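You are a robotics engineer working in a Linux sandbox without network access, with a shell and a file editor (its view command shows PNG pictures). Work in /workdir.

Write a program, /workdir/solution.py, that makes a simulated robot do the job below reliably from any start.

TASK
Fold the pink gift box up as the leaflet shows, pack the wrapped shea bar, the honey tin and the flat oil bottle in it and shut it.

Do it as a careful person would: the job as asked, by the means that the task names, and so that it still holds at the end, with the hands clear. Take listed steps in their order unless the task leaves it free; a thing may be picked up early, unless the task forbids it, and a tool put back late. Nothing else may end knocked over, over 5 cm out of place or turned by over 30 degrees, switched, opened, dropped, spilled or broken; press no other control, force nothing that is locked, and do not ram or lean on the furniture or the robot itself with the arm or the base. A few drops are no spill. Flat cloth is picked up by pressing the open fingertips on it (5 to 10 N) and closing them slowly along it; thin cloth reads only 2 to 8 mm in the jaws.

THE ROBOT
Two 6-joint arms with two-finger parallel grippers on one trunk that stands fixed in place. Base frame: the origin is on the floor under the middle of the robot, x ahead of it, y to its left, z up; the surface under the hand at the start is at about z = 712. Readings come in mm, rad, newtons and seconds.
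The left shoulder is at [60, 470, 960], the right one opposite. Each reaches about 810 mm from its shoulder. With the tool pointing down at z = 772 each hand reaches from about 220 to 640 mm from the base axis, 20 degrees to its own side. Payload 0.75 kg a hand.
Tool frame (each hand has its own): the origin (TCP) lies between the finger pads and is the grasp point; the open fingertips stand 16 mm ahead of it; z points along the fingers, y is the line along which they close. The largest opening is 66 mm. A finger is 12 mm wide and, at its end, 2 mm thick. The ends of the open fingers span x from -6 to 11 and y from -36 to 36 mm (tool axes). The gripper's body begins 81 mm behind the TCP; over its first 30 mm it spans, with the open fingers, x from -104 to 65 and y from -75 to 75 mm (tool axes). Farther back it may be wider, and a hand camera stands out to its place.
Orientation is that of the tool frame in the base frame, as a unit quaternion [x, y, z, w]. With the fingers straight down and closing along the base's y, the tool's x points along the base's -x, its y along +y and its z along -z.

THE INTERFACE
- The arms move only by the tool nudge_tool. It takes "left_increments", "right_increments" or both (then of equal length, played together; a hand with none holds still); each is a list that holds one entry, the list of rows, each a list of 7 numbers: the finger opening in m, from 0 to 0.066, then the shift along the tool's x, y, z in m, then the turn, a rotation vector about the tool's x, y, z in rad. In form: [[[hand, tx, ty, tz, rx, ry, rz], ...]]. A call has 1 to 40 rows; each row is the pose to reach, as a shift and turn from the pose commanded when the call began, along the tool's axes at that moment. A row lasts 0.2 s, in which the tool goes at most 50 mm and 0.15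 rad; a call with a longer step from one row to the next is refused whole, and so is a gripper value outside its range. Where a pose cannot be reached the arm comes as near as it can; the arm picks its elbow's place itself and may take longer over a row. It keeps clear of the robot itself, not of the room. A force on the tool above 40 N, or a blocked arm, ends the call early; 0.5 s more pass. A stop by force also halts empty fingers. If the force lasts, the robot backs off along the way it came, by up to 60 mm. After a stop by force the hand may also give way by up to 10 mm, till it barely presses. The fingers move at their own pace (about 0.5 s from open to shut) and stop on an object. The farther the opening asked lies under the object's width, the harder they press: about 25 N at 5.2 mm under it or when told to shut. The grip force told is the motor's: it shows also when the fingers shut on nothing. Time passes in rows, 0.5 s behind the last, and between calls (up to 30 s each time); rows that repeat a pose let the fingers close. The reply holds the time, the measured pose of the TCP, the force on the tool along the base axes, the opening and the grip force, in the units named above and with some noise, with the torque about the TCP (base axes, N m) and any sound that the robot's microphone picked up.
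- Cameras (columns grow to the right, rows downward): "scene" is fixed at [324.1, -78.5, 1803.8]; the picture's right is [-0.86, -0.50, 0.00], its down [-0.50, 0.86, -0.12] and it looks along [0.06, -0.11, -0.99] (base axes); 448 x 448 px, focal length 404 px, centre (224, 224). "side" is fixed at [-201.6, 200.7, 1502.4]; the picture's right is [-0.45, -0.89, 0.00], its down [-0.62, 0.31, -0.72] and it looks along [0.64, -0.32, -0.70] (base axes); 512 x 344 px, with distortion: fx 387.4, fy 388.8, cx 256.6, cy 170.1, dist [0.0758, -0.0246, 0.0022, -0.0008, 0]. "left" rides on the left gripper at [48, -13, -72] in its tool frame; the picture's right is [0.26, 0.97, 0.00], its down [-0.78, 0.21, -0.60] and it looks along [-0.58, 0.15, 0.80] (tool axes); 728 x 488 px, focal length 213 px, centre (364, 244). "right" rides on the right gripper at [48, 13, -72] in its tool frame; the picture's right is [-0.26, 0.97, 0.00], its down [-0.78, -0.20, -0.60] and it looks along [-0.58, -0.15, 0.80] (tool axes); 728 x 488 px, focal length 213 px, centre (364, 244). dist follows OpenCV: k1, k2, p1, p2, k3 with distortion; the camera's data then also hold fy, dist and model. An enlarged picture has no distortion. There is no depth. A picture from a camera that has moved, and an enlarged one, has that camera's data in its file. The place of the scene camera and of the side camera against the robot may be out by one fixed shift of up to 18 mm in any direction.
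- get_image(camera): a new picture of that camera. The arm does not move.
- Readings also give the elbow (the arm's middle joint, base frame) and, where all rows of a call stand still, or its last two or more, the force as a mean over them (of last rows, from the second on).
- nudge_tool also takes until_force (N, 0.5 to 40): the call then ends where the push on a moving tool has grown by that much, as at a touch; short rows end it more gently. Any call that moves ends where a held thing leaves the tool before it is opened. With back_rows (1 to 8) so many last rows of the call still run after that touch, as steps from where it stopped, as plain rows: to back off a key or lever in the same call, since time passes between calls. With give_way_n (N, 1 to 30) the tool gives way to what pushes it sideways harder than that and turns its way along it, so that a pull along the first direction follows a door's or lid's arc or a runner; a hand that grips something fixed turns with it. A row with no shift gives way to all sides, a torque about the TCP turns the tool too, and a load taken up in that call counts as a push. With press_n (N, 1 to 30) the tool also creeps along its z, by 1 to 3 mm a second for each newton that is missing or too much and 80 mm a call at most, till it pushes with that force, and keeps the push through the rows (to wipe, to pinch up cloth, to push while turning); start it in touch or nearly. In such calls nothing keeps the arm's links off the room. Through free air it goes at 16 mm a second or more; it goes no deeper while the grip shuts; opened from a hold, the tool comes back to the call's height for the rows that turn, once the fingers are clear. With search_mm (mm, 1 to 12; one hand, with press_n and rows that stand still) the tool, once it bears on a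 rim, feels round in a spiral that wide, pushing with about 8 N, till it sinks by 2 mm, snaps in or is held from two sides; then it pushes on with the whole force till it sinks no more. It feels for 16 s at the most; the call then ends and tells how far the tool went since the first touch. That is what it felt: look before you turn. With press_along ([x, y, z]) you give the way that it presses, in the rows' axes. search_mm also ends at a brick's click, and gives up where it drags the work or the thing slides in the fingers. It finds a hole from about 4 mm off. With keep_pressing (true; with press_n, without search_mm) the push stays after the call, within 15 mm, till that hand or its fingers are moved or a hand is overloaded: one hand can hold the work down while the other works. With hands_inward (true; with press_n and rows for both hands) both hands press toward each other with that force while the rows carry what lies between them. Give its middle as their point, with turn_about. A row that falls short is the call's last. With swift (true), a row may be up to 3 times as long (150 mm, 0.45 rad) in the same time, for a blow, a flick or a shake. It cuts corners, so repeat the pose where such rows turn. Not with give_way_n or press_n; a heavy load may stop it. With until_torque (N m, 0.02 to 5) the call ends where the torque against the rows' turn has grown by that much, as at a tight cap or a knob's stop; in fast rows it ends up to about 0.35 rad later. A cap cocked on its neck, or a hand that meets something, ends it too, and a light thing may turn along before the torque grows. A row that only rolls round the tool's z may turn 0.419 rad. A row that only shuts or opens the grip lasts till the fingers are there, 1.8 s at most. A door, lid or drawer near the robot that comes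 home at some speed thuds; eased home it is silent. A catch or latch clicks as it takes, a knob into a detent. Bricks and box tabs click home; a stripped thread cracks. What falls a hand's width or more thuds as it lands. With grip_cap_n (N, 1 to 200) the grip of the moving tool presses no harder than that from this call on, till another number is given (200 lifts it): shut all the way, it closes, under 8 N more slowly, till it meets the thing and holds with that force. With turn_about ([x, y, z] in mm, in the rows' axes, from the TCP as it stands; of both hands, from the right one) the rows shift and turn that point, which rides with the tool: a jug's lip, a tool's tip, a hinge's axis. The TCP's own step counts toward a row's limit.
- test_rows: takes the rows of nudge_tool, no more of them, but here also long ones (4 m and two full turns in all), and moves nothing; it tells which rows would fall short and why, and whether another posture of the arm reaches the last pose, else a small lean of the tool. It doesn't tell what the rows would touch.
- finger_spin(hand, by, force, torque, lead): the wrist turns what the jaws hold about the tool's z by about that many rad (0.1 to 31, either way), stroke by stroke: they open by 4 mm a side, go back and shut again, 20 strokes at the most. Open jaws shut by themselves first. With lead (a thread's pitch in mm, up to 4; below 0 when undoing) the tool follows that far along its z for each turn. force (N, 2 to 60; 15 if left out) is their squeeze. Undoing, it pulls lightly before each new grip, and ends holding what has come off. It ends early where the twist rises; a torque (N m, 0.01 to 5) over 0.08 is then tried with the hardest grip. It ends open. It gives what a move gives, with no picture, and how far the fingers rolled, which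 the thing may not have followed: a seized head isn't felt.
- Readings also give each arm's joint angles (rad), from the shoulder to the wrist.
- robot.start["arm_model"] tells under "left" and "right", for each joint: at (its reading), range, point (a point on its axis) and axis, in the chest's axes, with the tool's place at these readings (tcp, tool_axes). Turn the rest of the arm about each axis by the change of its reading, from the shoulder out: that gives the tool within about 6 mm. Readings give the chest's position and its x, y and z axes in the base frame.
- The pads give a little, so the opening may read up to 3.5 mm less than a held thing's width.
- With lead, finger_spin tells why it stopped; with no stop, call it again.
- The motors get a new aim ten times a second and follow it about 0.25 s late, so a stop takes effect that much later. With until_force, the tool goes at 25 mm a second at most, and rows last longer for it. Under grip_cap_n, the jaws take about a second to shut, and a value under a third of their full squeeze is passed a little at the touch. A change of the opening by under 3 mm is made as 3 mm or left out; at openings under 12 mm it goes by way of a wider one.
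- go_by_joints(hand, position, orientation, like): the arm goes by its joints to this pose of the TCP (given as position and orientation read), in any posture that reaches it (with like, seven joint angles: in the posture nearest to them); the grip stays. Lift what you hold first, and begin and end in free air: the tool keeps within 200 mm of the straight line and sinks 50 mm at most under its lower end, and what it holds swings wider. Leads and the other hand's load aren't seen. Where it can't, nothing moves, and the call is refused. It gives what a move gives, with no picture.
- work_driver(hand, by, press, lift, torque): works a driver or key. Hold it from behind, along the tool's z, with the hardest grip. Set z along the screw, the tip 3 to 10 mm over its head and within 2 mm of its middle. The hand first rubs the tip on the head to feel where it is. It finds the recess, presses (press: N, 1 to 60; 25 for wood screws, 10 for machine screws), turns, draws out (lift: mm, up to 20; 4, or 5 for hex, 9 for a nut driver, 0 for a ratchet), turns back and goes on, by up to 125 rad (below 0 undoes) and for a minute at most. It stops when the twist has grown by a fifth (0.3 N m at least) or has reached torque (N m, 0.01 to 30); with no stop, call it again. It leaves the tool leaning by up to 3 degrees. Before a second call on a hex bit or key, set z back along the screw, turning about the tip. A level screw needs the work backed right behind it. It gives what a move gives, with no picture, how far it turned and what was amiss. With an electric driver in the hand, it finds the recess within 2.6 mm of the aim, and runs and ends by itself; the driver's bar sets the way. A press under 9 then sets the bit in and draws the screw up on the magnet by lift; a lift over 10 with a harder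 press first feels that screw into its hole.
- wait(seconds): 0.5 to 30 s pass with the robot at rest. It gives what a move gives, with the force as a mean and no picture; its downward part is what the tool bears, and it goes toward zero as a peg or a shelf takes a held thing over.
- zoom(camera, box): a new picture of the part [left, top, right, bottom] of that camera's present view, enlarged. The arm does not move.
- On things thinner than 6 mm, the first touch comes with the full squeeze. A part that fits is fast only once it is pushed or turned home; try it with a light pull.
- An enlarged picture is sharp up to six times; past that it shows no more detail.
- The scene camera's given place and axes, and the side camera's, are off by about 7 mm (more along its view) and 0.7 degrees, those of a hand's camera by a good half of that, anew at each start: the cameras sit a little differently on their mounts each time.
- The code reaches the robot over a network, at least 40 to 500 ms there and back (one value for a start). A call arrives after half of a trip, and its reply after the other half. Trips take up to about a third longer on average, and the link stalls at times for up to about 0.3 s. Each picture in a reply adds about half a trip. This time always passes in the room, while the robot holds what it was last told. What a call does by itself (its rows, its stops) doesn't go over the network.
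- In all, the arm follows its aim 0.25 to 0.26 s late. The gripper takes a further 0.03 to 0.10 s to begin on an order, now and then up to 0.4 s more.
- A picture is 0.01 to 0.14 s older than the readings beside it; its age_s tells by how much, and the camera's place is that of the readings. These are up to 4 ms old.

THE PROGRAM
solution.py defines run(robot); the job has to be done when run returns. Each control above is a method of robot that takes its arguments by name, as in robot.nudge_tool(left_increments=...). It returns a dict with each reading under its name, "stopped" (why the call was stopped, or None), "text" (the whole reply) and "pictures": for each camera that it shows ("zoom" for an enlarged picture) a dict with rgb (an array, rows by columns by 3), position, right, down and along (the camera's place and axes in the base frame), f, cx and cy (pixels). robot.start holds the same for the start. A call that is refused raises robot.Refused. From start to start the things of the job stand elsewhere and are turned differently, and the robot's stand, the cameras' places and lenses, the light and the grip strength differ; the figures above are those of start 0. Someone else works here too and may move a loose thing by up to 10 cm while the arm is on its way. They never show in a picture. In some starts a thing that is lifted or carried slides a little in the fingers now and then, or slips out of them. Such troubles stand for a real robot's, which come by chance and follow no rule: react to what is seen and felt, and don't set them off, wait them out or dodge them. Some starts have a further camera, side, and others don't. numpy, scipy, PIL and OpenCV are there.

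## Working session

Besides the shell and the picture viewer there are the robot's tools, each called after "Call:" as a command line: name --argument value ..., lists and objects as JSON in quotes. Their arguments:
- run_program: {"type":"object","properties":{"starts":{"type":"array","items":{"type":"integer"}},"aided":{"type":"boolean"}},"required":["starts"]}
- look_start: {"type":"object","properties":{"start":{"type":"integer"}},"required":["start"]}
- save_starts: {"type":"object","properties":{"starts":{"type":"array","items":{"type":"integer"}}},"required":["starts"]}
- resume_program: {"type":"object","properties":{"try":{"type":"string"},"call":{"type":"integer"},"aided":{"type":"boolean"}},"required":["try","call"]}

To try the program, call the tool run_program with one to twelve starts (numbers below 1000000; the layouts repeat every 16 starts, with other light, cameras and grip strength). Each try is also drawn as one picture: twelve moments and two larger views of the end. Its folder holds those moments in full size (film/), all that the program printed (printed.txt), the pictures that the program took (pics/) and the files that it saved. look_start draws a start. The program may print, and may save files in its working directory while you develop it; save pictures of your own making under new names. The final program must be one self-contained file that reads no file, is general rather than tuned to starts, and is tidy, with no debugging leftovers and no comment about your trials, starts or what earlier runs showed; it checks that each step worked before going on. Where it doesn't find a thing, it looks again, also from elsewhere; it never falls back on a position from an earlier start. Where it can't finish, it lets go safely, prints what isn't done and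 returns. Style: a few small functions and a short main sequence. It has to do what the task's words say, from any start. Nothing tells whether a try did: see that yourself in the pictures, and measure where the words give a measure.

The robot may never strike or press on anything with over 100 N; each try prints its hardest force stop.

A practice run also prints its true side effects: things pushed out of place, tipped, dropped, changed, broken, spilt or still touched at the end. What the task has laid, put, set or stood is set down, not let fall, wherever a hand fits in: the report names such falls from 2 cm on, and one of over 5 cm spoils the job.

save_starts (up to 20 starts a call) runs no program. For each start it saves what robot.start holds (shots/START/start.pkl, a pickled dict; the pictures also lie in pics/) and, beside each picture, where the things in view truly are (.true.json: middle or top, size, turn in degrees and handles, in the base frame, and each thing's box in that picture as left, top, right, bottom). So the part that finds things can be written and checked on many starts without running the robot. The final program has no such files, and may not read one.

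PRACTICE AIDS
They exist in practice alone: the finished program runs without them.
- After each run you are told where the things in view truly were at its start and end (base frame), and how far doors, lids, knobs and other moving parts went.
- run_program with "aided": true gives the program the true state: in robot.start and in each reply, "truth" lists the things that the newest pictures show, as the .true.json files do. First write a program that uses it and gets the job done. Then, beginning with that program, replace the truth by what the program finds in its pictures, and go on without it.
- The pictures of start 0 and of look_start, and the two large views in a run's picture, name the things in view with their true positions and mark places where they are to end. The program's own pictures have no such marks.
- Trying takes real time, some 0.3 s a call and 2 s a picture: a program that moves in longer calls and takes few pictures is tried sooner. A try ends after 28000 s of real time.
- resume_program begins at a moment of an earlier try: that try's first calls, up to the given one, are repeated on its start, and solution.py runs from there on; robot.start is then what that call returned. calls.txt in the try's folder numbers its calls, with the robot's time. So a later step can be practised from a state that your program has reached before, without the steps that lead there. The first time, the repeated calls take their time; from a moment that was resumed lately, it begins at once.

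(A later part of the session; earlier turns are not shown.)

```bash
cd /workdir; cat src/i_fold.py; cat dev/h2.py; cat dev/b2.sh dev/x.sh dev/v.sh
```

```text
def hold(rig, arm, y, least=15, grip=66):
    """Pins the box to the table on its middle line, the wrist leaning out of the other hand's way."""
    point = rig.box.at(0, y, CARD)
    rig.press(arm, point, leaning(arm, point, rig.box.way(0, -arm.side), least), grip, 15)


def straddling(anchor, out, R, tilt, width, grip=None):
    """One fingertip on the anchor and the other that far outward, with the hand tilted inward."""
    swing = spin(np.cross(out, UP), tilt)
    tip = anchor + swing @ out * width / 2 + 2 * np.sin(np.radians(max(tilt, 0))) * UP
    return tip, swing @ R, width if grip is None else grip


def stance(rig, arm, name, inset):
    """The best way to straddle a crease: its leeway, the anchor, the way out, the hand's axes and its greatest tilt."""
    box, options = rig.box, []
    out = box.way(*PANELS[name][2])
    for top, foot, roll in product((30, 24, 18), FLAPS[name][1], (np.eye(3), FLIP)):
        anchor, R = box.at(*foot, CARD) - inset * out, axes(-UP, out) @ roll
        leeway = rig.leeway(arm, [straddling(anchor, out, R, tilt, 66) for tilt in (-5, 12, top)])
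        options.append((leeway, anchor, out, R, top))
        if leeway > 0.05:
            break
    return max(options, key=lambda option: min(option[0], 0.05) + option[4] / 1000)


def pin(rig, arm, anchor, out, R, height):
    """Pins the card with one fingertip while the other stands on the table at a flap's edge; returns the anchor."""
    rig.travel(arm, *straddling(anchor + 6 * out + (18 + height) * UP, out, R, -5, 66))
    anchor = anchor + rig.touch(arm, *straddling(anchor + 6 * out + 2.8 * UP, out, R, -5, 66), 6)
    arm.push = -2 * UP
    rig.move(arm, *straddling(anchor - 2 * out + 2.2 * UP, out, R, -4.5, 66), speed=3, hold=1)
    anchor = anchor + out * (out @ (arm.pose()[0] - arm.aim[0]) - 3)
    arm.push = -22 * UP
    rig.play({arm: [straddling(anchor, out, R, -3, 66)] * 2})
    return anchor


def close_over(rig, arm, anchor, out, R, tilt, last, seconds):
    """Shuts the jaws step by step around the pinning fingertip while the flap yields, and lets its crease set."""
    for _ in range(8):
        goal = max(last, arm.width - 9)
        if arm.width > last + 2 and arm.squeeze < 3.5:
            rig.play({arm: [straddling(anchor, out, R, tilt, (arm.width + 2 * goal) / 3, goal - 2)] * 2}, grip_cap_n=8)
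    rig.call("wait", seconds=seconds)


def release(rig, arm, anchor, out, R, tilt):
    """Unpins the card, lets the flap spring back as the jaws open, and draws the hand away."""
    arm.push = 0 * UP
    rig.move(arm, straddling(anchor + 2 * UP, out, R, tilt, arm.width)[0], grip=arm.width, hold=1)
    widths = np.linspace(arm.width, 66, 3 + int((66 - arm.width) / 8))[1:]
    rig.play({arm: [straddling(anchor + (4 + (width - arm.width) / 10) * UP, out, R, tilt, width) for width in widths]})
    rig.move(arm, spared(arm.aim[0] - 24 * arm.aim[1][:, 2] + 20 * UP, arm.aim[1], 3), speed=15)


def stroke(rig, arm, name, angle):
    """Pins the card behind a crease with one fingertip and lifts the flap's edge with the other by tilting the hand."""
    length = FLAPS[name][0]
    reach, rise = length * along(angle)
    inset = min(64 - reach, 34)
    _, anchor, out, R, top = stance(rig, arm, name, inset)
    anchor, path = pin(rig, arm, anchor, out, R, rise), []
    for tilt in (*np.linspace(-3, -2.2, 5), *np.linspace(1, top, 6)):
        lead = np.arcsin(min(0.7, (rise + inset * along(tilt)[1]) / length))
        width = length * np.cos(lead) + inset * along(tilt)[0] - 2
        path.append(straddling(anchor, out, R, tilt, width, width - 10))
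    rig.play({arm: path}, grip_cap_n=10.5 if angle < 19 else 8)
    if angle > 19 and name != "inner":
        close_over(rig, arm, anchor, out, R, top, inset * along(110)[1] / along(110 - top)[1] + 4, 2)
    release(rig, arm, anchor, out, R, top)


def crease(rig, arm, name, angle):
    """Pins the card with one fingertip and bends a standing flap far over with the other."""
    length = FLAPS[name][0]
    inset = min(length - 2, 42, 60 - length * along(angle)[0])
    _, anchor, out, R, top = stance(rig, arm, name, inset)
    rig.travel(arm, *straddling(anchor + 60 * UP, out, R, 0, 66))
    anchor = anchor + rig.touch(arm, *straddling(anchor, out, R, 0, 66))
    arm.push = -20 * UP
    rig.play({arm: [straddling(anchor, out, R, tilt, 66) for tilt in np.linspace(0, top, 7)]})
    close_over(rig, arm, anchor, out, R, top, inset * along(162)[1] / along(162 - top)[1], 5 if name in SIDES else 1)
    release(rig, arm, anchor, out, R, top)


def fold_flap(rig, arm, name, least):
    """Works a flap up until it stays at that angle or more."""
    for _ in range(9):
        box = look(rig, arm, name)
        angle = box.angles[name] + (box.angles["top"] if name == "inner" else 0)
        if angle >= least:
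            return
        if angle < 45:
            stroke(rig, arm, name, max(angle, 0))
        else:
            crease(rig, arm, name, angle)
    raise Failed("a flap does not stay up")


def pinch_and_lead(rig, arm, path, opening, parting):
    """Takes a standing panel by its faces at the first pose, leads it along the rest and lets it go."""
    tip, R, _ = path[0]
    rig.travel(arm, tip - 38 * R[:, 2], R, opening)
    rig.guarded(arm, arm.line(tip, speed=10) + [(tip, R, opening)], rows=6)
    rig.play({arm: path[:1] * 4}, grip_cap_n=20)
    rig.play({arm: path + path[-1:]})
    rig.withdraw(arm, parting)


def slide(rig, place):
    """Takes the box by a standing side and slides it to a place."""
    arm = rig.right
    rig.park(rig.left)
    for _ in range(5):
        box = look(rig, arm)
        if np.linalg.norm(box.origin - place.origin) < 10 and abs(box.towards(place, 1).yaw - box.yaw) < 3:
            return
        sides = [sx for sx in (1, -1) if box.angles["side", sx] > 50]
        ways = [(goal, [(*box.towards(place, share).on(("side", sx), [sx * 116, y, 0], {("side", sx): 90},
                                                       axes([-sx, 0, 0], UP) @ roll), 0) for share in np.linspace(0, goal, 22)])
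                for goal in (1, 0.5) for sx in sides for y in (0, 30, -30) for roll in (np.eye(3), FLIP)]
        goal, path = max(ways, key=lambda way: min(0.05, arm.room(way[1][::3])))
        pinch_and_lead(rig, arm, path, 66, 56)
        there = box.towards(place, goal)
        rig.tracker.assume(Tracker.PLACE, [*there.origin[:2], there.yaw])
    raise Failed("the blank does not come to its place")


def fetch_blank(rig):
    """Raises one side as a handle and slides the blank within reach of both hands."""
    rig.park(rig.left)
    box = look(rig, rig.right, *SIDES)
    leeways = {side: min(stance(rig, rig.right, side, 16)[0], 0.1) for side in SIDES}
    if max(leeways.values()) < 0.02:
        drag(rig, rig.right, box.at(0, 40, CARD), unit(SIDE_PLACE.origin - box.origin), 15)
        raise Failed("neither side was within reach")
    fold_flap(rig, rig.right, max(SIDES, key=lambda side: leeways[side] + box.angles[side] / 1000), 55)
    slide(rig, SIDE_PLACE)


def fold_sides(rig):
    rig.park(rig.right)
    look(rig, rig.left)
    hold(rig, rig.left, -150)
    for side in SIDES:
        fold_flap(rig, rig.right, side, 77)


def fold_ear(rig, arm, sx, sy):
    """Takes an ear by its faces and turns it far in, so that it rests across the side."""
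    ear, side = ("ear", sx, sy), ("side", sx)
    for _ in range(4):
        box = look(rig, arm, ear)
        if box.angles[ear] > 72:
            return
        stages = through([(90, box.angles[ear]), (88, 75), (86, 148)], 11)
        stages = [*stages, *stages[-1:].repeat(12, 0), *stages[:-9:-1]]
        tool = axes([-sx, -0.2 * sy, 0], UP)
        path = [(*box.on(ear, [117.5 * sx, 99 * sy, 0], {side: a, ear: b}, tool), 0) for a, b in stages]
        pinch_and_lead(rig, arm, arm.best_roll(path), 40, 18)
        rig.tracker.assume(ear, 85)
    raise Failed("an ear does not stay in")


def fold_ears(rig):
    slide(rig, WORKPLACE)
    for arm, sy, pinned in ((rig.right, 1, -150), (rig.left, -1, 190)):
        rig.park(arm)
        look(rig, rig.other(arm))
        hold(rig, rig.other(arm), pinned)
        for sx in (1, -1):
            fold_ear(rig, arm, sx, sy)


def roll_path(box, x):
    """Path of a fingertip that raises the front wall and rolls the inner wall over it and down."""
    out, foot, bent = box.way(0, -1), box.at(x, -71.7, CARD / 2), box.angles["top"] + box.angles["inner"]
    stages = [(wall, min(bent + more, 88), tilt, 0, 0) for wall, more, tilt in ((0, 0, -30), (24, 16, -30), (55, 22, -28), (82, 32, -8))]
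    stages = through([*stages, (82, 98, 0, 16, 1), (82, 135, 0, 12, 1), (88, 178, 0, 3, 1)], (5, 5, 6, 6, 6, 8))[:-1]
    path = []
    for wall, bend, tilt, beyond, opened in stages:
        wall = max(wall, min(box.angles["front"], 82))
        facing = wall + bend
        u, z = (48.1 * along(wall) + 6.9 * along(wall + bend * (0.2 + bend / 600)) + 46 * along(facing)
                + 2.5 * along(facing - 90) - 14 * along(max(facing, 113 + tilt)))
        width, swing = (beyond - u) * opened, spin(np.cross(out, UP), tilt)
        path.append((foot + u * out + max(z, 2) * UP + swing @ out * width / 2, swing @ axes(-UP, out), width))
    return path


def roll_front_in(rig, box):
    """With the left hand, rolls the inner wall over the ears and pinches it to the front wall."""
    arm, out = rig.left, box.way(0, -1)
    path = arm.best_roll(roll_path(box, -54))
    tip, R, _ = path[0]
    rig.travel(arm, tip + 20 * out + 10 * UP, R, 0)
    rig.move(arm, tip + 10 * out, speed=10)
    rig.move(arm, tip, speed=6)
    rig.play({arm: path[:8]}, grip_cap_n=200)
    rig.follow(arm, path[8:-4])
    arm.push = -8 * UP
    rig.play({arm: [(box.at(-54, -68.3, 18), path[-1][1], 0)] * 4})


def press_tabs_home(rig, box):
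    """With the right hand, presses on the front wall's top until both tabs click into their slots."""
    arm, top = rig.right, box.at(68, -64, 54)
    rig.withdraw(arm)
    rig.move(arm, box.at(30, 70, 85), grip=0)
    rig.travel(arm, box.at(68, 10, 85), lean(azimuth(box.way(1, 0)), 20, 270), over=TABLE + 80)
    rig.move(arm, top + 14 * UP)
    rig.move(arm, top, speed=5, hold=1)
    for force in (10, 18, 24, 29, 33):
        arm.push = -force * UP
        rig.move(arm, top - force / 10 * UP, hold=2)
    for _ in range(6):
        if not rig.clicks:
            rig.call("wait", seconds=2)
    rig.call("wait", seconds=8)
    rig.withdraw(arm)
    rig.move(arm, box.at(68, 10, 85))


def lock_front(rig):
    if not rig.right.push.any():
        look(rig, rig.right, "front", "inner")
        hold(rig, rig.right, 190)
    if rig.box.angles["front"] < 12:
        fold_flap(rig, rig.left, "inner", 22)
    rig.park(rig.left)
    look(rig, rig.right)
    hold(rig, rig.right, 35, least=35, grip=12)
    box = rig.box
    roll_front_in(rig, box)
    press_tabs_home(rig, box)
    rig.park(rig.right)
    rig.withdraw(rig.left, 30)
    for name in LOCKED if rig.clicks else ():
        rig.tracker.assume(name, 89)
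    if not rig.clicks or look(rig, rig.left, "front").angles["front"] < 80:
        raise Failed("the front wall's tabs have not taken")


def crease_lid(rig):
    rig.park(rig.right)
    look(rig, rig.left)
    hold(rig, rig.left, 0)
    for name in (("wing", 1), ("wing", -1), "flap"):
        fold_flap(rig, rig.right, name, 84)


def lift_lid(rig):
    """Lifts the lid by one of its wings, so that it stays high enough for fingers to get under it."""
    arm = rig.right
    for _ in range(3):
        box = look(rig, arm, "back")
        if box.angles["back"] + box.angles["lid"] > 12:
            return
        stages = through([(0, 0), (15, 4), (35, 4), (56, 4)], 4)
        stages = [*stages, *stages[-1:].repeat(3, 0), *stages[:4:-1]]
        tool = spin([1, 0, 0], -40) @ axes(-UP, np.array([1, 0, 0]))
        paths = [[(*box.on("lid", [82.5 * sx, 189.5, 18], {"back": a, "lid": b}, tool @ roll), 0) for a, b in stages]
                 for sx in (1, -1) for roll in (np.eye(3), FLIP)]
        pinch_and_lead(rig, arm, max(paths, key=lambda path: rig.leeway(arm, path)), 30, 20)
        rig.tracker.assume("back", 21)
    raise Failed("the lid does not stay up")


def behind_lid(box, back, lid, r=97, off=4, tilt=35):
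    """Open fingertips on the lid's outer face, r from its crease."""
    return box.on("lid", [0, 119.5 + r, -off], {"back": back, "lid": lid})[0], lean(azimuth(box.way(0, 1)), tilt, 180), 66


def swing_lid(rig, box):
    """Holds the front wall down and pushes the lid over until the back wall stands; returns the path taken."""
    out = box.way(0, -1)
    R = spin(np.cross(out, UP), -42) @ axes(-UP, out)
    rig.press(rig.left, *rig.left.best_roll([(box.at(0, -65, 52) + 7.5 * R[:, 1], R, 15)])[0], 10)
    low = box.angles["back"] + box.angles["lid"] - 15
    stages = [(low, 0, 160, 6, 42), (low, 0, 113, 6, 42), (45, 10, 112, 6, 50), (70, 28, 108, 5, 42), (88, 50, 100, 4, 35)]
    path = [behind_lid(box, *stage) for stage in through(stages, 4)]
    clear = box.on("lid", [0, 310, -6], {"back": low, "lid": 0})[0]
    rig.travel(rig.right, clear, *path[0][1:])
    rig.guarded(rig.right, rig.right.line(*path[0], speed=15) + path)
    return path


def raise_back(rig):
    if not rig.left.push.any():
        look(rig, rig.left)
        hold(rig, rig.left, 0)
    lift_lid(rig)
    rig.withdraw(rig.left)
    path = swing_lid(rig, rig.box)
    rig.play({rig.right: path[::-1]})
    rig.withdraw(rig.left)
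    rig.park(rig.left)
    rig.withdraw(rig.right)
    rig.tracker.assume("back", 40)
    if look(rig, rig.right, "back", "lid").angles["back"] < 25:
        raise Failed("the back wall has not taken its crease")


def tuck_flap(rig, box):
    """Bends the flap in with the left fingertips while the right ones lower the lid, and presses the lid home."""
    left, right = rig.arms

    def on_flap(lid, flap):
        return box.on("flap", [0, 278.4, -3], {"back": 90, "lid": lid, "flap": flap})[0], left.aim[1], 0

    rig.move(right, *behind_lid(box, 90, 58), speed=6)
    left.push = 0 * UP
    rig.move(left, box.at(0, -84, 62), speed=8)
    rig.move(left, box.at(0, -84, 80), grip=0, speed=8)
    rig.move(right, *behind_lid(box, 90, 65), speed=6)
    for flap in (90, 110, 130):
        rig.move(left, *on_flap(65, flap), speed=5, hold=1)
    for lid, flap in ((68, 127), (71, 124), (74, 120), (76, 115)):
        rig.play({left: [on_flap(lid, flap)] * 2, right: [behind_lid(box, 90, lid + 1)] * 2})
    rig.move(left, box.at(0, -100, 66), speed=10)
    for lid in (80, 84, 88, 91, 94):
        rig.guarded(right, right.line(*behind_lid(box, 90, lid), speed=6) + [behind_lid(box, 90, lid)])
    rig.call("wait", seconds=2)


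def shut_lid(rig):
    rig.park(rig.left)
    box = look(rig, rig.right, "back", "lid")
    swing_lid(rig, box)
    tuck_flap(rig, box)
    rig.withdraw(rig.right)
    for name in ("back", "lid", "flap"):
        rig.tracker.assume(name, 89)
    rig.park(rig.left)
    angles = look(rig, rig.right, "back", "lid").angles
    if angles["back"] + angles["lid"] < 173:
        raise Failed("the lid has sprung open")

# ---------------------------------------------------------------- development harness
import builtins,pickle,re,sys,time,traceback
np.set_printoptions(precision=1, suppress=True, linewidth=220)
_LOG=open('log.txt','w'); _LOG2=open('log2.txt','w')
def log2(*a,**k): builtins.print(*a,**k,file=_LOG2,flush=True)
def print(*a,**k): builtins.print(*a,**k,file=_LOG,flush=True); log2(*a,**k)
SHORT={('side',-1):('left side','LS'),('side',1):('right side','RS'),('ear',-1,-1):('left front ear','LFE'),('ear',1,-1):('right front ear','RFE'),('ear',-1,1):('left back ear','LBE'),('ear',1,1):('right back ear','RBE'),'front':('front wall','FW'),'top':('wall top','WT'),'inner':('inner wall','IW'),'back':('back wall','BW'),'lid':('lid','LID'),'flap':('lid flap','FLAP'),('wing',-1):('left lid wing','LW'),('wing',1):('right lid wing','RW')}
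D=dict(n=0,clock=0,seen={},last={},step=0); _T0=time.time()
def tang(k):
    t=D['seen'].get('pink gift box '+SHORT[k][0]); return t and t['now']
def tr(full=True):
    b=D['seen'].get('pink gift box'); cur={}
    if b: cur['box']='(%d %d %d y%d t%d)'%(*b['centre'],b['yaw'],b['tilt'])
    cur.update({k:'%s=%d'%(v[1],round(tang(k))) for k,v in SHORT.items() if tang(k) is not None})
    for k in('honey tin','flat oil bottle','wrapped shea bar'):
        t=D['seen'].get(k)
        if t and not full: cur[k]='%s(%d %d %d y%d t%d)'%(k.split()[-1],*t['centre'],t.get('yaw',0),t.get('tilt',0))
    last=D['last']
    if not full: D['last']=cur
    return ' '.join(v for k,v in cur.items() if (full and not v.endswith('=0')) or (not full and last.get(k)!=v))
def save(g):
    d=dict(D=D,state=g.tracker.state,cov=g.tracker.cov,arms=[a.__dict__ for a in g.arms],items=[(i.place,i.yaw,i.boxed) for i in g.items],
           rest={k:v for k,v in g.__dict__.items() if isinstance(v,(int,float,bool,tuple)) and k!='arms'})
    with open('states.pkl','ab') as f: pickle.dump(d,f)
_call=Rig.call
def call(g,tool,**k):
    try: r=_call(g,tool,**k)
    except g.robot.Refused as e: D['n']+=1; print('   REFUSED',tool,e); raise
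    D['n']+=1; D['clock']=r.get('clock',D['clock']); D['seen'].update({x['name']:x for x in r.get('truth') or []})
    m=[l for l in r['text'].split('\n') if not re.match('clock|left_|right_|chest |(left|right) joints allow|[0-9.]+ times|taken|stopped in|stops so far|$',l)]
    if m and tool not in('zoom','get_image'): print('   TEXT',D['n'],[l[:150] for l in m])
    return r
Rig.call=call
_play=Rig.play
def play(g,paths,**o):
    try: _play(g,paths,**o)
    finally:
        for a in paths:
            p,R=a.pose(); b=g.box; f=sys._getframe(1); names=[]
            while len(names)<2: 
                if f.f_code.co_name not in('move','wrapped'): names.append(f.f_code.co_name)
                f=f.f_back
            log2(D['n'],a.name[0].upper(),'%.0fs'%D['clock'],'/'.join(names),(p-b.origin)@b.R,'e',(p-a.aim[0])@b.R,'F',np.round(a.force).astype(int),'w',a.width,'%.0fN'%a.squeeze,tr(False))
Rig.play=play
_fit=Tracker.fit
def fit(T,view,loose=()):
    ok=_fit(T,view,loose); (log2 if ok else print)('   fit',D['n'],ok,'%d/%d in %.2f ar %.2f s %.0f'%T.quality); return ok
Tracker.fit=fit
_update=Tracker.update
def update(T,views,loose=()):
    with open('looks.pkl','ab') as f: pickle.dump(dict(n=D['n'],state=T.state.copy(),cov=T.cov.copy(),loose=loose,truth={k:tang(k) for k in SHORT},box=D['seen'].get('pink gift box'),
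        views=[(v.arm and v.arm.name,v.reading,v.given[0]) for v in views]),f)
    return _update(T,views,loose)
Tracker.update=update
def est(g,loose):
    b=g.box; t=D['seen'].get('pink gift box'); s='(%d %d y%.0f)'%(*b.origin[:2],b.yaw)
    if t:
        s+=' err %s %.1f'%(b.origin[:2]-t['centre'][:2],(b.yaw-t['yaw']+180)%360-180)
    for k in CREASES:
        if k in loose or (tang(k) is not None and abs(tang(k)-b.angles[k])>6): s+=' %s=%.0f'%(SHORT[k][1],b.angles[k])+('/%.0f'%tang(k) if tang(k) is not None else '')
    return s
def wrap(name):
    f=globals()[name]
    def wrapped(g,*a,**k):
        save(g); n=D['n']; lab=' '.join(x.name.split()[-1] if isinstance(x,(Arm,Item)) else SHORT[x][1] if isinstance(x,(str,tuple)) and all(isinstance(y,(str,int)) for y in x) and x in SHORT else '%.0f'%x if isinstance(x,(int,float)) else '' for x in a)
        try: r=f(g,*a,**k)
        except Exception as e: print(n,name,lab,'RAISED',repr(e)[:120],tr()); raise
        more=''
        if name=='look': more=est(g,a[1:])
        elif name in('find_items','take','set_down','drag'):
            for i in g.items if name=='find_items' else [x for x in a if isinstance(x,Item)]:
                t=D['seen'].get(i.name); more+=' %s s%.2f'%(i.name.split()[-1],i.score)+(' %s%s t%d'%(np.round(t['centre']).astype(int),np.round(i.place-t['centre'][:2]).astype(int) if name!='set_down' else '',t.get('tilt',0)) if t else ' %s'%i.place)
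            if name!='find_items': more+=' w%.1f'%a[0].width
        elif name in('press_tabs_home','roll_front_in','swing_lid','tuck_flap'): more=tr()
        print(n,'%ds'%D['clock'],name,lab.strip(),more); return r
    globals()[name]=wrapped
for _n in 'look stroke crease pinch_and_lead take set_down drag hold roll_front_in press_tabs_home swing_lid tuck_flap find_items'.split(): wrap(_n)
def resume(robot,run,n):
    f=open('/workdir/runs/%s/states.pkl'%run,'rb')
    while True:
        d=pickle.load(f)
        if d['D']['n']==n: break
    start=robot.start; first=pickle.load(open('/workdir/runs/%s/start.pkl'%run,'rb')); pickle.dump(first,open('start.pkl','wb'))
    class B: start=first
    g=Rig(B); g.robot=robot; g.__dict__.update(d['rest']); D.update(d['D']); g.tracker.state[:]=d['state']; g.tracker.cov=d['cov']
    for a,x in zip(g.arms,d['arms']): a.__dict__.update({k:v for k,v in x.items() if k not in('error','range')})
    for i,x in zip(g.items,d['items']): i.place,i.yaw=x[:2]; i.boxed=x[-1] if len(x)>2 else False; i.score=0
    return g
def attempt(rig,step,what,tries=[4]):
    for _ in range(tries[0]):
        try: step(rig); return True
        except (Failed,rig.robot.Refused) as t: print('Trouble',what,str(t)[:100]); rig.let_go()
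    return False
def go(robot,frm=None,until=99,step=None,tries=2):
    attempt.__defaults__[0][0]=tries
    if frm: g=resume(robot,*frm)
    else: pickle.dump(robot.start,open('start.pkl','wb')); g=Rig(robot); D['seen'].update({x['name']:x for x in robot.start.get('truth') or []})
    try:
        for i,(s,what) in enumerate(STEPS):
            if (D['step'] if step is None else step)<=i<=until:
                D['step']=i; save(g); print('=====',i,s.__name__,'call',D['n'],'%ds'%D['clock'],'real %ds'%(time.time()-_T0),tr())
                if not attempt(g,s,what): print('GAVE UP'); break
        else: g.park(*g.arms)
    except Exception: print(traceback.format_exc())
    D['step']+=1; save(g); print('===== end call',D['n'],'%ds'%D['clock'],'real %ds'%(time.time()-_T0),tr())
#!/bin/sh
# build solution.py from src, the harness and the arguments of go()
cd /workdir; cat src/*.py dev/h2.py > solution.py; echo "def run(robot): go(robot,$1)" >> solution.py; python3 -m py_compile solution.py
#!/bin/sh
# build solution.py from src, the harness and an experiment on stdin
cd /workdir; cat src/*.py dev/h2.py - > solution.py; python3 -m py_compile solution.py
#!/bin/sh
# v.sh run from-step: compact log
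sed -n "/===== $2/,\$p" /workdir/runs/$1/log.txt | sed -E 's/ look (right|left)/ L/; s/\([0-9-]+ [0-9-]+ y[0-9-]+\) err //; s/^([0-9]+) [0-9]+s/\1/; s/\[ */[/g; s/  +/ /g; s/stroke (right|left)/str/; s/pinch_and_lead (right|left)/pinch/' | cut -c1-${3:-170} | awk '/^=====|Trouble|RAISED|TEXT|fit |Trace|File|Error/{printf "\n%s\n",$0;next}{printf "%s; ",$0}' | grep -v '^$'; echo
```

```bash
cd /workdir; cat src/d_sight.py src/e_items.py; ls runs | tail -12; cat /tmp/t.py; cat /tmp/s.py
```

```text
def drawn(outlines, shape):
    """A mask of what the outlines cover."""
    mask = np.zeros(shape, np.uint8)
    for outline in outlines:
        cv2.fillPoly(mask, [np.round((np.clip(outline, -9999, 9999) - 0.5) * 8).astype(np.int32)], 1, shift=3)
    return mask


def sample(image, pixels):
    return map_coordinates(image, [pixels[..., 1] - 0.5, pixels[..., 0] - 0.5], order=1, mode="nearest")


def past_deck(eye, rays):
    """Whether rays from a camera go down clear of the robot's deck."""
    return rays[..., 0] * (eye[2] - DECK[1]) > np.minimum(rays[..., 2], 0) * (eye[0] - DECK[0])


class View:
    """A picture, the place of its camera, and which of its pixels show card (1), table (-1) or neither."""

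    def __init__(self, picture, arm=None):
        self.rgb, self.f, self.centre = picture["rgb"], picture["f"], np.array([picture["cx"], picture["cy"]])
        self.given = np.array(picture["position"], float), np.column_stack([picture[k] for k in ("right", "down", "along")])
        self.arm, self.reading = arm, arm and (arm.read, arm.q)
        logs = np.log(cv2.GaussianBlur(self.rgb.astype(np.float32), (0, 0), 0.7) + 8)
        red, blue = logs[..., 0] - logs[..., 1], logs[..., 2] - logs[..., 1]
        self.hue = np.dstack([red, blue])
        self.light, self.pink = logs[..., 0], np.minimum(red + blue, 1.3 * red)
        self.pink[(self.rgb[..., 0] > 252) & (self.rgb[..., 1] < 245) & (blue > -0.05)] += 0.12  # card in the sun
        self.place(np.zeros(6))
        rays = np.dstack([*np.indices(red.shape)[::-1] - self.centre[:, None, None], np.full(red.shape, self.f)])
        self.free = (1 - drawn([FINGERS] if arm else [], red.shape)) * past_deck(self.position, rays @ self.axes.T)
        card = (self.pink > 0.14) & (self.light > np.log(70))
        table = (self.pink < 0.1) & (blue < 0) & (self.light > np.log(100)) & (self.rgb[..., 1] < 250)
        self.evidence = (card.astype(np.float32) - table) * self.free
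        slope = cv2.GaussianBlur(np.hypot(*np.gradient(logs[..., 1])), (0, 0), 1.2)
        self.lines = np.pad((np.minimum(10 * slope, 1) * self.free)[1:-1, 1:-1], 1)

    def place(self, slack):
        """Puts the camera where the arm's calibration and a further small shift and turn say it is."""
        self.position, self.axes = self.given
        if self.arm:
            (p, R), (true_p, self.tool) = self.reading[0], self.arm.corrected(*self.reading)
            self.position = true_p + self.tool @ ((self.position - p) @ R + self.arm.error[12:15])
            self.axes = self.tool @ turn(self.arm.error[15:]) @ R.T @ self.axes
        self.position, self.axes = self.position + slack[:3], turn(slack[3:]) @ self.axes

    def project(self, points):
        ahead = (points - self.position) @ self.axes
        return self.centre + self.f * ahead[..., :2] / np.maximum(ahead[..., 2:], 5)

    def plan(self, image, middle, half, step, height):
        """An image as seen from straight above on a level plane; columns run along x and rows along y."""
        grid = np.arange(-half, half + step / 2, step)
        points = np.stack(np.broadcast_arrays(middle[0] + grid, middle[1] + grid[:, None], height), -1)
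        pixels = (self.project(points) - 0.5).astype(np.float32)
        return cv2.remap(image, pixels[..., 0], pixels[..., 1], cv2.INTER_LINEAR)

    def bare(self, spots, radius):
        """Whether the table has nothing but its own hue around each spot."""
        hues = np.array([self.plan(self.hue, spot, radius, 4, TABLE) for spot in spots])
        return (abs(hues - np.median(hues, axis=(0, 1, 2))).max(3) > 0.16).mean((1, 2)) < 0.02

    def shadow(self, box):
        return drawn([self.project(face) for face in box.faces()], self.pink.shape)

    def mismatch(self, box):
        """The share of table seen where the panels around the base should be, and of card seen around the box."""
        covered = self.shadow(box)
        inside = self.evidence[covered > drawn([self.project(box.faces()[0])], covered.shape)]
        around = self.evidence[cv2.dilate(covered, np.ones((17, 17))) > cv2.dilate(covered, np.ones((5, 5)))]
        return (inside < 0).sum() / max(1, (inside > 0).sum()), (around > 0).sum() / max(1, around.size)

    def edges(self, pixels, normals, reach):
        """How far along each normal the card ends, and whether such an end was found."""
        steps = np.arange(-reach - 3, reach + 3.1, 0.5)
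        lines = pixels[:, None] + steps[:, None] * normals[:, None]
        pink, light, free = (sample(image, lines) for image in (self.pink, self.light, self.free))
        ends = (pink[:, :-12] > 0.14) & (pink[:, 12:] < 0.14) & (light[:, 12:] > light[:, :-12] - 0.6)
        slope = pink[:, 4:-8] - pink[:, 8:-4]
        merit = slope * ends * free[:, 12:] * free[:, :-12] / (1 + (steps[6:-6] / reach) ** 2 / 2)
        rows, best = np.arange(len(pixels)), np.clip(merit.argmax(1), 1, merit.shape[1] - 2)
        a, b, c = (slope[rows, best + k] for k in (-1, 0, 1))
        nudge = np.clip(0.25 * (a - c) / np.minimum(a - 2 * b + c, -1e-6), -0.5, 0.5)
        return steps[best + 6] + nudge, (merit[rows, best] > 0.05) & (best == merit.argmax(1))


class Tracker:
    """A Kalman filter over both arms' errors, the slack of the present camera, and the box's place and folds."""

    SLACK, PLACE, FOLDS = slice(36, 42), slice(42, 45), slice(45, None)

    def __init__(self, arms):
        self.state = np.zeros(45 + len(CREASES))
        self.parts = {arm: slice(18 * i, 18 * i + 18) for i, arm in enumerate(arms)}
        for arm, part in self.parts.items():
            arm.error = self.state[part]
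        arm_doubt = np.r_[np.radians([1, 1, 1, 2, 2, 2]), [4] * 3, [0.005] * 3, [4] * 3, [0.007] * 3]
        self.cov = np.diag(np.r_[arm_doubt, arm_doubt, [1] * 9, [0.3] * len(CREASES)] ** 2)

    @property
    def box(self):
        return Box(*self.state[self.PLACE], dict(zip(CREASES, self.state[self.FOLDS])))

    def index(self, part):
        return np.arange(len(self.state))[45 + CREASES.index(part) if part in CREASES else part]

    def assume(self, part, value, doubt=4):
        """Replaces what is known about a crease or another part of the state."""
        index = np.atleast_1d(self.index(part))
        self.cov[index], self.cov[:, index] = 0, 0
        self.state[index], self.cov[index, index] = value, np.square(doubt)

    def search(self, view, yaws):
        """Finds the box anywhere on the table, at one of these turns."""
        middle, box, found = np.array([380, -60]), self.box, []
        seen = view.plan(view.evidence, middle, 600, 3, TABLE)
        for yaw in yaws:
            faces = [(view.position + (face - view.position) * (TABLE - view.position[2]) / (face[:, 2:] - view.position[2]))
                     for face in Box(*box.origin[:2], yaw, box.angles).faces()]
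            shape = drawn([(face - box.origin)[:, :2] / 3 + 110.5 for face in faces], (221, 221))
            _, score, _, at = cv2.minMaxLoc(cv2.matchTemplate(seen, shape.astype(np.float32), cv2.TM_CCORR))
            found.append((score, *(middle - 270 + 3 * np.array(at)), yaw))
        self.assume(self.PLACE, max(found)[1:], [20, 20, 4])

    def scan(self, views, names, expected):
        """Finds roughly how far the named creases are folded."""
        box = self.box

        def merit(angles):
            box.angles.update(zip(names, angles))
            rims = box.rims()
            return sum(cv2.sumElems(view.evidence * view.shadow(box))[0] + 12 * sample(view.lines, view.project(rims)).sum()
                       for view in views) - abs(angles - expected).sum()
        steps = np.arange(-30 * (names[0][0] == "ear"), 127 if "inner" in names else 115, 3.0 * len(names))
        return max(product(steps, repeat=len(names)), key=merit)

    def outline(self, view):
        """Pixels of the box's outline, the outward normal at each, and how the state moves them along it."""
        box, rows, edge_on = self.box, [], []
        covered = view.shadow(box)
        for name, (R, shift, creases) in box.frames().items():
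            facing = unit(view.position - shift) @ R[:, 2]
            points = RIMS[name][:, :3] @ R.T + shift + np.sign(facing) * CARD / 2 * R[:, 2]
            edge_on += [view.project(points)] * int(abs(facing) < 0.12)
            out = RIMS[name][:, 3:] @ R.T
            across = np.cross(np.cross(out, R[:, 2]), points - view.position)
            across *= np.sign((across * out).sum(1, keepdims=True)) / np.linalg.norm(across @ view.axes[:, :2], axis=1)[:, None]
            depth = (points - view.position) @ view.axes[:, 2]
            pull = across * view.f / np.maximum(depth, 5)[:, None]
            J = np.zeros((len(points), len(self.state)))
            J[:, self.SLACK] = -np.c_[pull, np.cross(points - view.position, pull)]
            J[:, self.PLACE] = np.c_[pull[:, :2], np.radians(np.cross(points - box.origin, pull)[:, 2])]
            for crease, (point, axis) in creases.items():
                J[:, self.index(crease)] = np.radians(np.cross(points - point, pull) @ axis)
            rows.append((view.project(points), across @ view.axes[:, :2], J, np.linalg.norm(pull, axis=1), depth))
        pixels, normals, J, scale, depth = map(np.concatenate, zip(*rows))
        if view.arm:
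            J[:, self.parts[view.arm]] = J[:, self.SLACK] @ np.c_[
                view.arm.effect(view.reading[1], view.position), np.kron(np.eye(2), view.tool)]
        keep = (depth > 30) & (pixels > 4).all(1) & (pixels < np.array(covered.shape[::-1]) - 4).all(1)
        keep &= sample(view.free, pixels) > sample(cv2.dilate(drawn(edge_on, covered.shape), np.ones((7, 7))), pixels)
        for beyond in (2 + 2.5 * scale, 4 + 4 * scale):
            keep &= sample(covered, pixels + beyond[:, None] * normals) == 0
        return pixels[keep], normals[keep], J[keep], scale[keep]

    def misfit(self, view, reach):
        """How far the card's edges lie from the outline, how much each counts, and how the state moves them."""
        view.place(self.state[self.SLACK])
        pixels, normals, J, scale = self.outline(view)
        misses, found = view.edges(pixels, normals, reach)
        return misses, found / (1 + (5 * misses / reach) ** 2) / (max(reach / 4, 1) ** 2 + scale ** 2), J

    def fit(self, views, loose=()):
        """Fits the state to the card's edges; keeps the result and returns True if the pictures bear it out."""
        self.assume(self.SLACK, 0, np.repeat([0.5, 0.002] if views[0].arm else [10, 0.012], 3))
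        before, prior, known = self.state.copy(), self.state.copy(), np.linalg.inv(self.cov)
        folds = [self.index(name) for name in loose]
        for reach in (30, 20, 20, 12, 9, 8, 5, 4, 3, 3):
            if loose and reach == 9:
                self.state[folds] = prior[folds] = self.scan(views, loose, before[folds])
            misses, weights, J = map(np.concatenate, zip(*[self.misfit(view, reach) for view in views]))
            if reach > 9:
                weights *= ~J[:, folds].any(1)
            information = known + J.T @ (J * weights[:, None])
            self.state += np.linalg.solve(information, J.T @ (weights * misses) + known @ (prior - self.state))
        holes, spill = np.max([view.mismatch(self.box) for view in views], axis=0)
        surprise = (self.state - prior) @ known @ (self.state - prior)
        self.quality = (((weights > 0) & (abs(misses) < 1.5)).sum(), len(misses), holes, spill, surprise)
        if self.quality[0] > 40 and holes < 0.25 and spill < 0.2 and surprise < 60:
            self.cov = np.linalg.inv(information)
            return True
        self.state[:] = before
        for view in views:
            view.place(np.zeros(6))
        return False

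    def loosen(self, loose):
        """Allows for what the hands may have done to the box since it was last seen."""
        self.assume(self.PLACE, self.state[self.PLACE], [12, 12, 4])
        angles = self.box.angles
        firm = LOCKED if angles["front"] > 85 else ()
        for name, angle in angles.items():
            self.assume(name, angle, 4 if name in loose else 0.2 if name in firm else 1 if abs(angle) < 5 else 2)

    def update(self, views, loose=()):
        """Fits the box where it was, or else wherever the pictures show it."""
        if self.fit(views, loose):
            return True
        place = self.state[self.PLACE].copy()
        self.search(views[0], place[2] + np.arange(-48, 49, 4))
        if self.fit(views, loose):
            return True
        self.assume(self.PLACE, place, [12, 12, 4])
        return False


def oblong(left, right, low, high):
    return np.array([(left, low), (right, low), (right, high), (left, high)], float)


def disc(radius):
    return radius * np.array([along(a) for a in range(0, 360, 10)])


def tones(rgb):
    """Brightness and yellowness, in a form that the strength of the light only shifts."""
    logs = np.log(np.float32(rgb) + 20)
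    return np.dstack([logs[..., 1], logs[..., 1] - logs[..., 2]])


class Item:
    """A thing to pack: how its top looks (x runs across the grip), its slot in the box, and where it was last seen."""

    def __init__(self, name, slot, symmetry, outline, *patches):
        self.name, self.slot, self.symmetry, self.outline, self.patches = name, slot, symmetry, outline, patches
        self.width, self.place, self.yaw, self.boxed = np.ptp(outline[:, 0]), None, 0.0, False

    def likeness(self, yaw, step):
        half = int((np.linalg.norm(self.outline, axis=1).max() + 2) / step)
        rgb = np.full((6 * half + 3, 6 * half + 3, 3), (150, 133, 108), np.float32)
        for outline, colour in self.patches:
            rgb[drawn([(outline @ spin(UP, yaw)[:2, :2].T / step + half + 0.5) * 3], rgb.shape[:2]) > 0] = colour
        return cv2.GaussianBlur(tones(cv2.resize(rgb, (2 * half + 1,) * 2, interpolation=cv2.INTER_AREA)), (0, 0), 1 / step)

    def match(self, view, middle, half, step, yaws, lift=0):
        """The best likeness in a level square, on the table or above it: its score, place and turn."""
        seen = tones(view.plan(view.rgb, middle, half, step, TABLE + 20 + lift))
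        seen, found = cv2.GaussianBlur(seen, (0, 0), 1 / step), []
        for yaw in yaws:
            likeness = self.likeness(yaw, step)
            _, score, _, at = cv2.minMaxLoc(cv2.matchTemplate(seen, likeness, cv2.TM_CCOEFF_NORMED))
            found.append((score, *(middle[:2] - half + step * (np.array(at) + len(likeness) // 2)), yaw))
        score, x, y, yaw = max(found)
        return score, np.array([x, y]), yaw

    def find(self, view, middle, half, rivals):
        """Looks for the thing around a point; notes where it lies if nothing else fits better there."""
        _, place, yaw = self.match(view, middle, half, 2, range(0, self.symmetry, 10))
        self.score, place, yaw = self.match(view, place, 48, 0.75, yaw + np.arange(-8, 9, 2)[:self.symmetry])
        found = self.score > 0.52 and all(
            rival.match(view, place, 46, 2, range(0, rival.symmetry, 10))[0] < self.score for rival in rivals if rival is not self)
        self.place, self.yaw = (place, yaw) if found else (None, 0.0)
        return found

    def footprint(self):
        return self.outline @ spin(UP, self.yaw)[:2, :2].T + self.place


def gifts():
    bar, tin, bottle, ink = oblong(-20, 20, -31, 31), disc(25.5), oblong(-18, 18, -35, 35), (165, 150, 110)
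    return [
        Item("honey tin", (1, -26), 1, tin, (tin, (175, 170, 165)), (disc(22.5), (220, 190, 105)), (disc(13), (200, 170, 95))),
        Item("flat oil bottle", (-43, 25), 360, bottle, (oblong(-17.5, 17.5, -35, 20), (70, 100, 50)),
             (oblong(-14, 14, -26, 11), (205, 200, 175)), (oblong(-8, 8, 21, 35), (195, 145, 50))),
        Item("wrapped shea bar", (41, 28), 180, bar, (bar, (215, 200, 155)), (oblong(-2.5, 2.5, -26, 26), ink),
             (oblong(7, 11, -15, 15), ink), (oblong(-11, -7, -15, 15), ink))]
062_start0
062_start11
062_start15
063_start15
064_start0
064_start11
064_start12
064_start3
064_start6
064_start9
065_start15
066_start11
exec(open('/workdir/dev/fake.py').read())
g=Fake(); L,R=g.arms; W=385,-105,180; g.put(*W); g.park(L,R); g.rep('park')
t=time.time()
if len(sys.argv)<4:
  look(g,L); hold(g,L,-150); g.rep('hold')
  for side in SIDES:
    for a in (0,26): g.put(*W,{side:a}); b=look(g,R,side); stroke(g,R,side,a); g.rep(f'stroke{side[1]} {a}')
    g.put(*W,{side:62}); b=look(g,R,side); crease(g,R,side,62); g.rep('crease'); g.put(*W,{side:85})
  sys.exit()
W=[float(a) for a in sys.argv[1:4]]; WORKPLACE=Box(*W); g.put(*W,dict.fromkeys(SIDES,85))
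fold_ears(g); g.rep('ears')
try:
    for a in (0,16): g.put(*W,{'inner':a}); b=look(g,L,'inner'); stroke(g,L,'inner',a); g.rep('inner')
    g.put(*W,{'inner':26}); g.park(L); g.withdraw(R); look(g,R); hold(g,R,35,least=35,grip=12); g.rep('hold')
    roll_front_in(g,g.box); g.rep('roll'); press_tabs_home(g,g.box); g.rep('tabs'); g.park(R); g.withdraw(L,30)
    g.put(*W,{'inner':90,'top':90,'front':90}); look(g,L); hold(g,L,0); g.rep('hold')
    for n in (('wing',1),('wing',-1),'flap'):
        for a in (0,21): g.put(*W,{n:a}); b=look(g,R,n); stroke(g,R,n,a)
        g.put(*W,{n:62}); b=look(g,R,n); crease(g,R,n,62); g.rep(str(n)); g.put(*W,{n:90})
    lift_lid(g); g.rep('lift'); raise_back(g); g.rep('raise'); shut_lid(g); g.rep('shut')
finally: print(time.time()-t)
exec(open('/workdir/dev/fake.py').read())
g=Fake(); L,R=g.arms; g.put(362,-24,180,dict.fromkeys(SIDES,85)); box=g.box
def cmd(arm,tip,M,f):
    arm.aim_q=arm.posture(tip,M); arm.push=-f*UP; p,Q,_=arm.commands([(tip,M,0)])[0]; return p+Q@TIP,Q
out=[]
for xl in (-54,-62):
  path=L.best_roll(roll_path(box,xl)); M=path[-1][1]; print(xl,'left x axis',M[:,0],L.room(path),[round(L.room([(p,Q@f,w) for p,Q,w in path]),2) for f in (np.eye(3),FLIP)])
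  lp=[(box.at(xl,-68.3,z),M,0) for z in (18,54,66)]
  for x,az,t,roll in product((40,50,60,68,76),range(-30,121,15),(10,20,30,40),range(0,360,15)):
    Q=lean(azimuth(box.way(*along(az))),t,roll); tip=box.at(x,-65,54)
    gp=gap(lp,[(tip,Q,0)])
    if gp<15 or off_trunk(tip,Q)<10: continue
    tr=off_trunk(*cmd(R,tip-3*UP,Q,26)); 
    if tr>5:
        room=R.room([(tip,Q,0)])
        if room>0.1: out.append((min(gp-12,tr),xl,x,az,t,roll,round(gp),round(tr),round(room,2)))
for o in sorted(out,reverse=True)[:14]: print(o)
Q=lean(azimuth(box.way(1,0)),20,270); tip=box.at(68,-64,54); print('now',gap(lp,[(tip,Q,0)]),off_trunk(tip,Q),off_trunk(*cmd(R,tip-3*UP,Q,26)),cmd(R,tip-3*UP,Q,26)[0]-tip)
```

```bash
cd /workdir; tail -40 solution.py; tail -40 runs/066_start11/log2.txt | cut -c1-200
```

```text
        d=pickle.load(f)
        if d['D']['n']==n: break
    start=robot.start; first=pickle.load(open('/workdir/runs/%s/start.pkl'%run,'rb')); pickle.dump(first,open('start.pkl','wb'))
    class B: start=first
    g=Rig(B); g.robot=robot; g.__dict__.update(d['rest']); D.update(d['D']); g.tracker.state[:]=d['state']; g.tracker.cov=d['cov']
    for a,x in zip(g.arms,d['arms']): a.__dict__.update({k:v for k,v in x.items() if k not in('error','range')})
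    for i,x in zip(g.items,d['items']): i.place,i.yaw=x[:2]; i.boxed=x[-1] if len(x)>2 else False; i.score=0
    return g
def attempt(rig,step,what,tries=[4]):
    for _ in range(tries[0]):
        try: step(rig); return True
        except (Failed,rig.robot.Refused) as t: print('Trouble',what,str(t)[:100]); rig.let_go()
    return False
def go(robot,frm=None,until=99,step=None,tries=2):
    attempt.__defaults__[0][0]=tries
    if frm: g=resume(robot,*frm)
    else: pickle.dump(robot.start,open('start.pkl','wb')); g=Rig(robot); D['seen'].update({x['name']:x for x in robot.start.get('truth') or []})
    try:
        for i,(s,what) in enumerate(STEPS):
            if (D['step'] if step is None else step)<=i<=until:
                D['step']=i; save(g); print('=====',i,s.__name__,'call',D['n'],'%ds'%D['clock'],'real %ds'%(time.time()-_T0),tr())
                if not attempt(g,s,what): print('GAVE UP'); break
        else: g.park(*g.arms)
    except Exception: print(traceback.format_exc())
    D['step']+=1; save(g); print('===== end call',D['n'],'%ds'%D['clock'],'real %ds'%(time.time()-_T0),tr())
def run(robot):
    g=resume(robot,'064_start11',465); L,R=g.arms; box=g.box
    L.push=-3*UP
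    g.play({L:[L.aim]*4},grip_cap_n=8)
    arm, top = R, box.at(68, -64, 54)
    g.withdraw(arm)
    g.move(arm, box.at(30, 70, 85), grip=0)
    g.travel(arm, box.at(68, 10, 85), lean(azimuth(box.way(1, 0)), 20, 270), over=TABLE + 80)
    g.move(arm, top + 14 * UP)
    g.move(arm, top, speed=5, hold=1)
    for force in (6, 10, 14, 18, 22, 26, 30):
        arm.push = -force * UP
        g.move(arm, top - force / 10 * UP, hold=2)
        g.call('wait',seconds=2); print(force,R.force,L.width,L.squeeze,tr())
    g.withdraw(R); g.withdraw(L,30); print(tr())
466 L 1113s run/<module> [-53.2 -68.   22.7] e [0.8 0.3 4.7] F [-2  4  1] w 9.9 8N (375 -23 713 y179 t0) LS=88 RS=88 FW=90 WT=56 IW=120
467 R 1114s withdraw/run [-4.2 36.4  8.5] e [-4.2  1.4  1. ] F [ 0  0 -2] w 12.1 0N (377 -25 714 y179 t0) IW=121
468 R 1115s withdraw/run [-0.7 50.6 30.6] e [-0.7 -0.4  0.1] F [ 2  2 -2] w 12.1 0N (377 -26 714 y179 t0)
469 R 1116s run/<module> [30.2 69.8 83.3] e [ 0.2 -0.2 -1.7] F [ 2  2 -2] w 0.0 4N WT=57
470 R 1122s travel/run [67.4 10.5 83.9] e [-0.6  0.5 -1.1] F [-2 -4  1] w 0.0 4N (378 -27 714 y179 t0) IW=120
471 R 1124s run/<module> [ 68.7 -62.6  67.4] e [ 0.7  1.4 -0.6] F [-1 -5  1] w 0.0 3N 
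472 R 1125s run/<module> [ 68.7 -64.8  56.7] e [ 0.7 -0.8  2.7] F [-3 -5  6] w 0.0 3N (378 -27 715 y179 t1) WT=58
473 R 1126s run/<module> [ 68.7 -64.9  56.4] e [ 0.7 -0.9  3. ] F [-1 -3 14] w 0.0 4N WT=59
6 [-2.1 -4.5 13.6] 8.8 6.1 (378 -27 715 y179 t1) LS=88 RS=88 LFE=90 RFE=90 LBE=72 RBE=76 FW=90 WT=61 IW=119 BW=-1
475 R 1130s run/<module> [ 68.9 -65.   56.1] e [ 0.9 -1.   3.1] F [-1 -2 17] w 0.0 4N WT=61 IW=118 BW=-1
10 [-0.7 -1.4 17.2] 8.8 6.1 (378 -27 715 y179 t1) LS=88 RS=88 LFE=90 RFE=90 LBE=72 RBE=76 FW=90 WT=62 IW=118 BW=-1
477 R 1134s run/<module> [ 68.8 -65.   55.5] e [ 0.8 -1.   2.9] F [ 0  2 22] w 0.0 3N (378 -27 716 y179 t1) WT=67 IW=112
14 [ 0.3  0.4 19.9] 9.0 6.4 (378 -27 716 y178 t1) LS=88 RS=88 LFE=90 RFE=90 LBE=72 RBE=76 FW=90 WT=71 IW=109 BW=-1
479 R 1138s run/<module> [ 68.6 -64.3  54.3] e [ 0.6 -0.3  2.1] F [ 1  2 21] w 0.0 4N (378 -27 715 y179 t1) LS=89 RS=89 WT=79 IW=102
   TEXT 480 ['heard: click, click']
18 [-1.2  0.1 23.7] 9.0 6.5 (378 -27 715 y179 t1) LS=89 RS=89 LFE=90 RFE=90 LBE=72 RBE=76 FW=90 WT=80 IW=100
481 R 1142s run/<module> [ 68.6 -64.2  54. ] e [ 0.6 -0.2  2.2] F [ 0  2 29] w 0.0 3N (378 -27 715 y178 t1) WT=80 IW=100 BW=0
22 [-0.9  0.8 27.8] 9.0 6.3 (378 -27 715 y178 t1) LS=89 RS=89 LFE=90 RFE=90 LBE=72 RBE=76 FW=90 WT=81 IW=100
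483 R 1146s run/<module> [ 68.7 -64.   53.8] e [ 0.7 -0.   2.4] F [ 1  1 30] w 0.0 4N (378 -27 715 y179 t1) WT=82 IW=99
26 [ 0.1  0.5 29.8] 9.0 7.0 (378 -27 715 y179 t1) LS=89 RS=89 LFE=90 RFE=90 LBE=72 RBE=76 FW=90 WT=84 IW=96
485 R 1150s run/<module> [ 69. -64.  53.] e [ 1. -0.  2.] F [ 1  2 34] w 0.0 3N WT=88 IW=93
30 [-0.1  1.7 37.4] 9.0 6.5 (378 -27 715 y179 t1) LS=89 RS=89 LFE=90 RFE=90 LBE=72 RBE=76 FW=90 WT=90 IW=91
487 R 1154s withdraw/run [ 67.6 -66.3  57.3] e [-0.4 -2.3  6.3] F [ 0  1 -2] w 0.0 4N (378 -28 715 y178 t1) WT=90 IW=91
488 R 1155s withdraw/run [ 77.8 -63.5  77.5] e [0.2 0.5 0.1] F [ 1  4 -2] w 0.0 4N (378 -28 715 y179 t1)
489 L 1156s withdraw/run [-55.8 -63.7  25.4] e [-1.8  4.6  7.4] F [-1  2 -1] w 30.1 0N (378 -28 714 y179 t0) FW=89 WT=88
490 L 1157s withdraw/run [-55.1 -64.8  49.9] e [-1.1  3.5  3.9] F [ 3 -4 -2] w 30.1 0N 
(378 -28 714 y179 t0) LS=89 RS=89 LFE=90 RFE=90 LBE=72 RBE=76 FW=89 WT=88 IW=91
```

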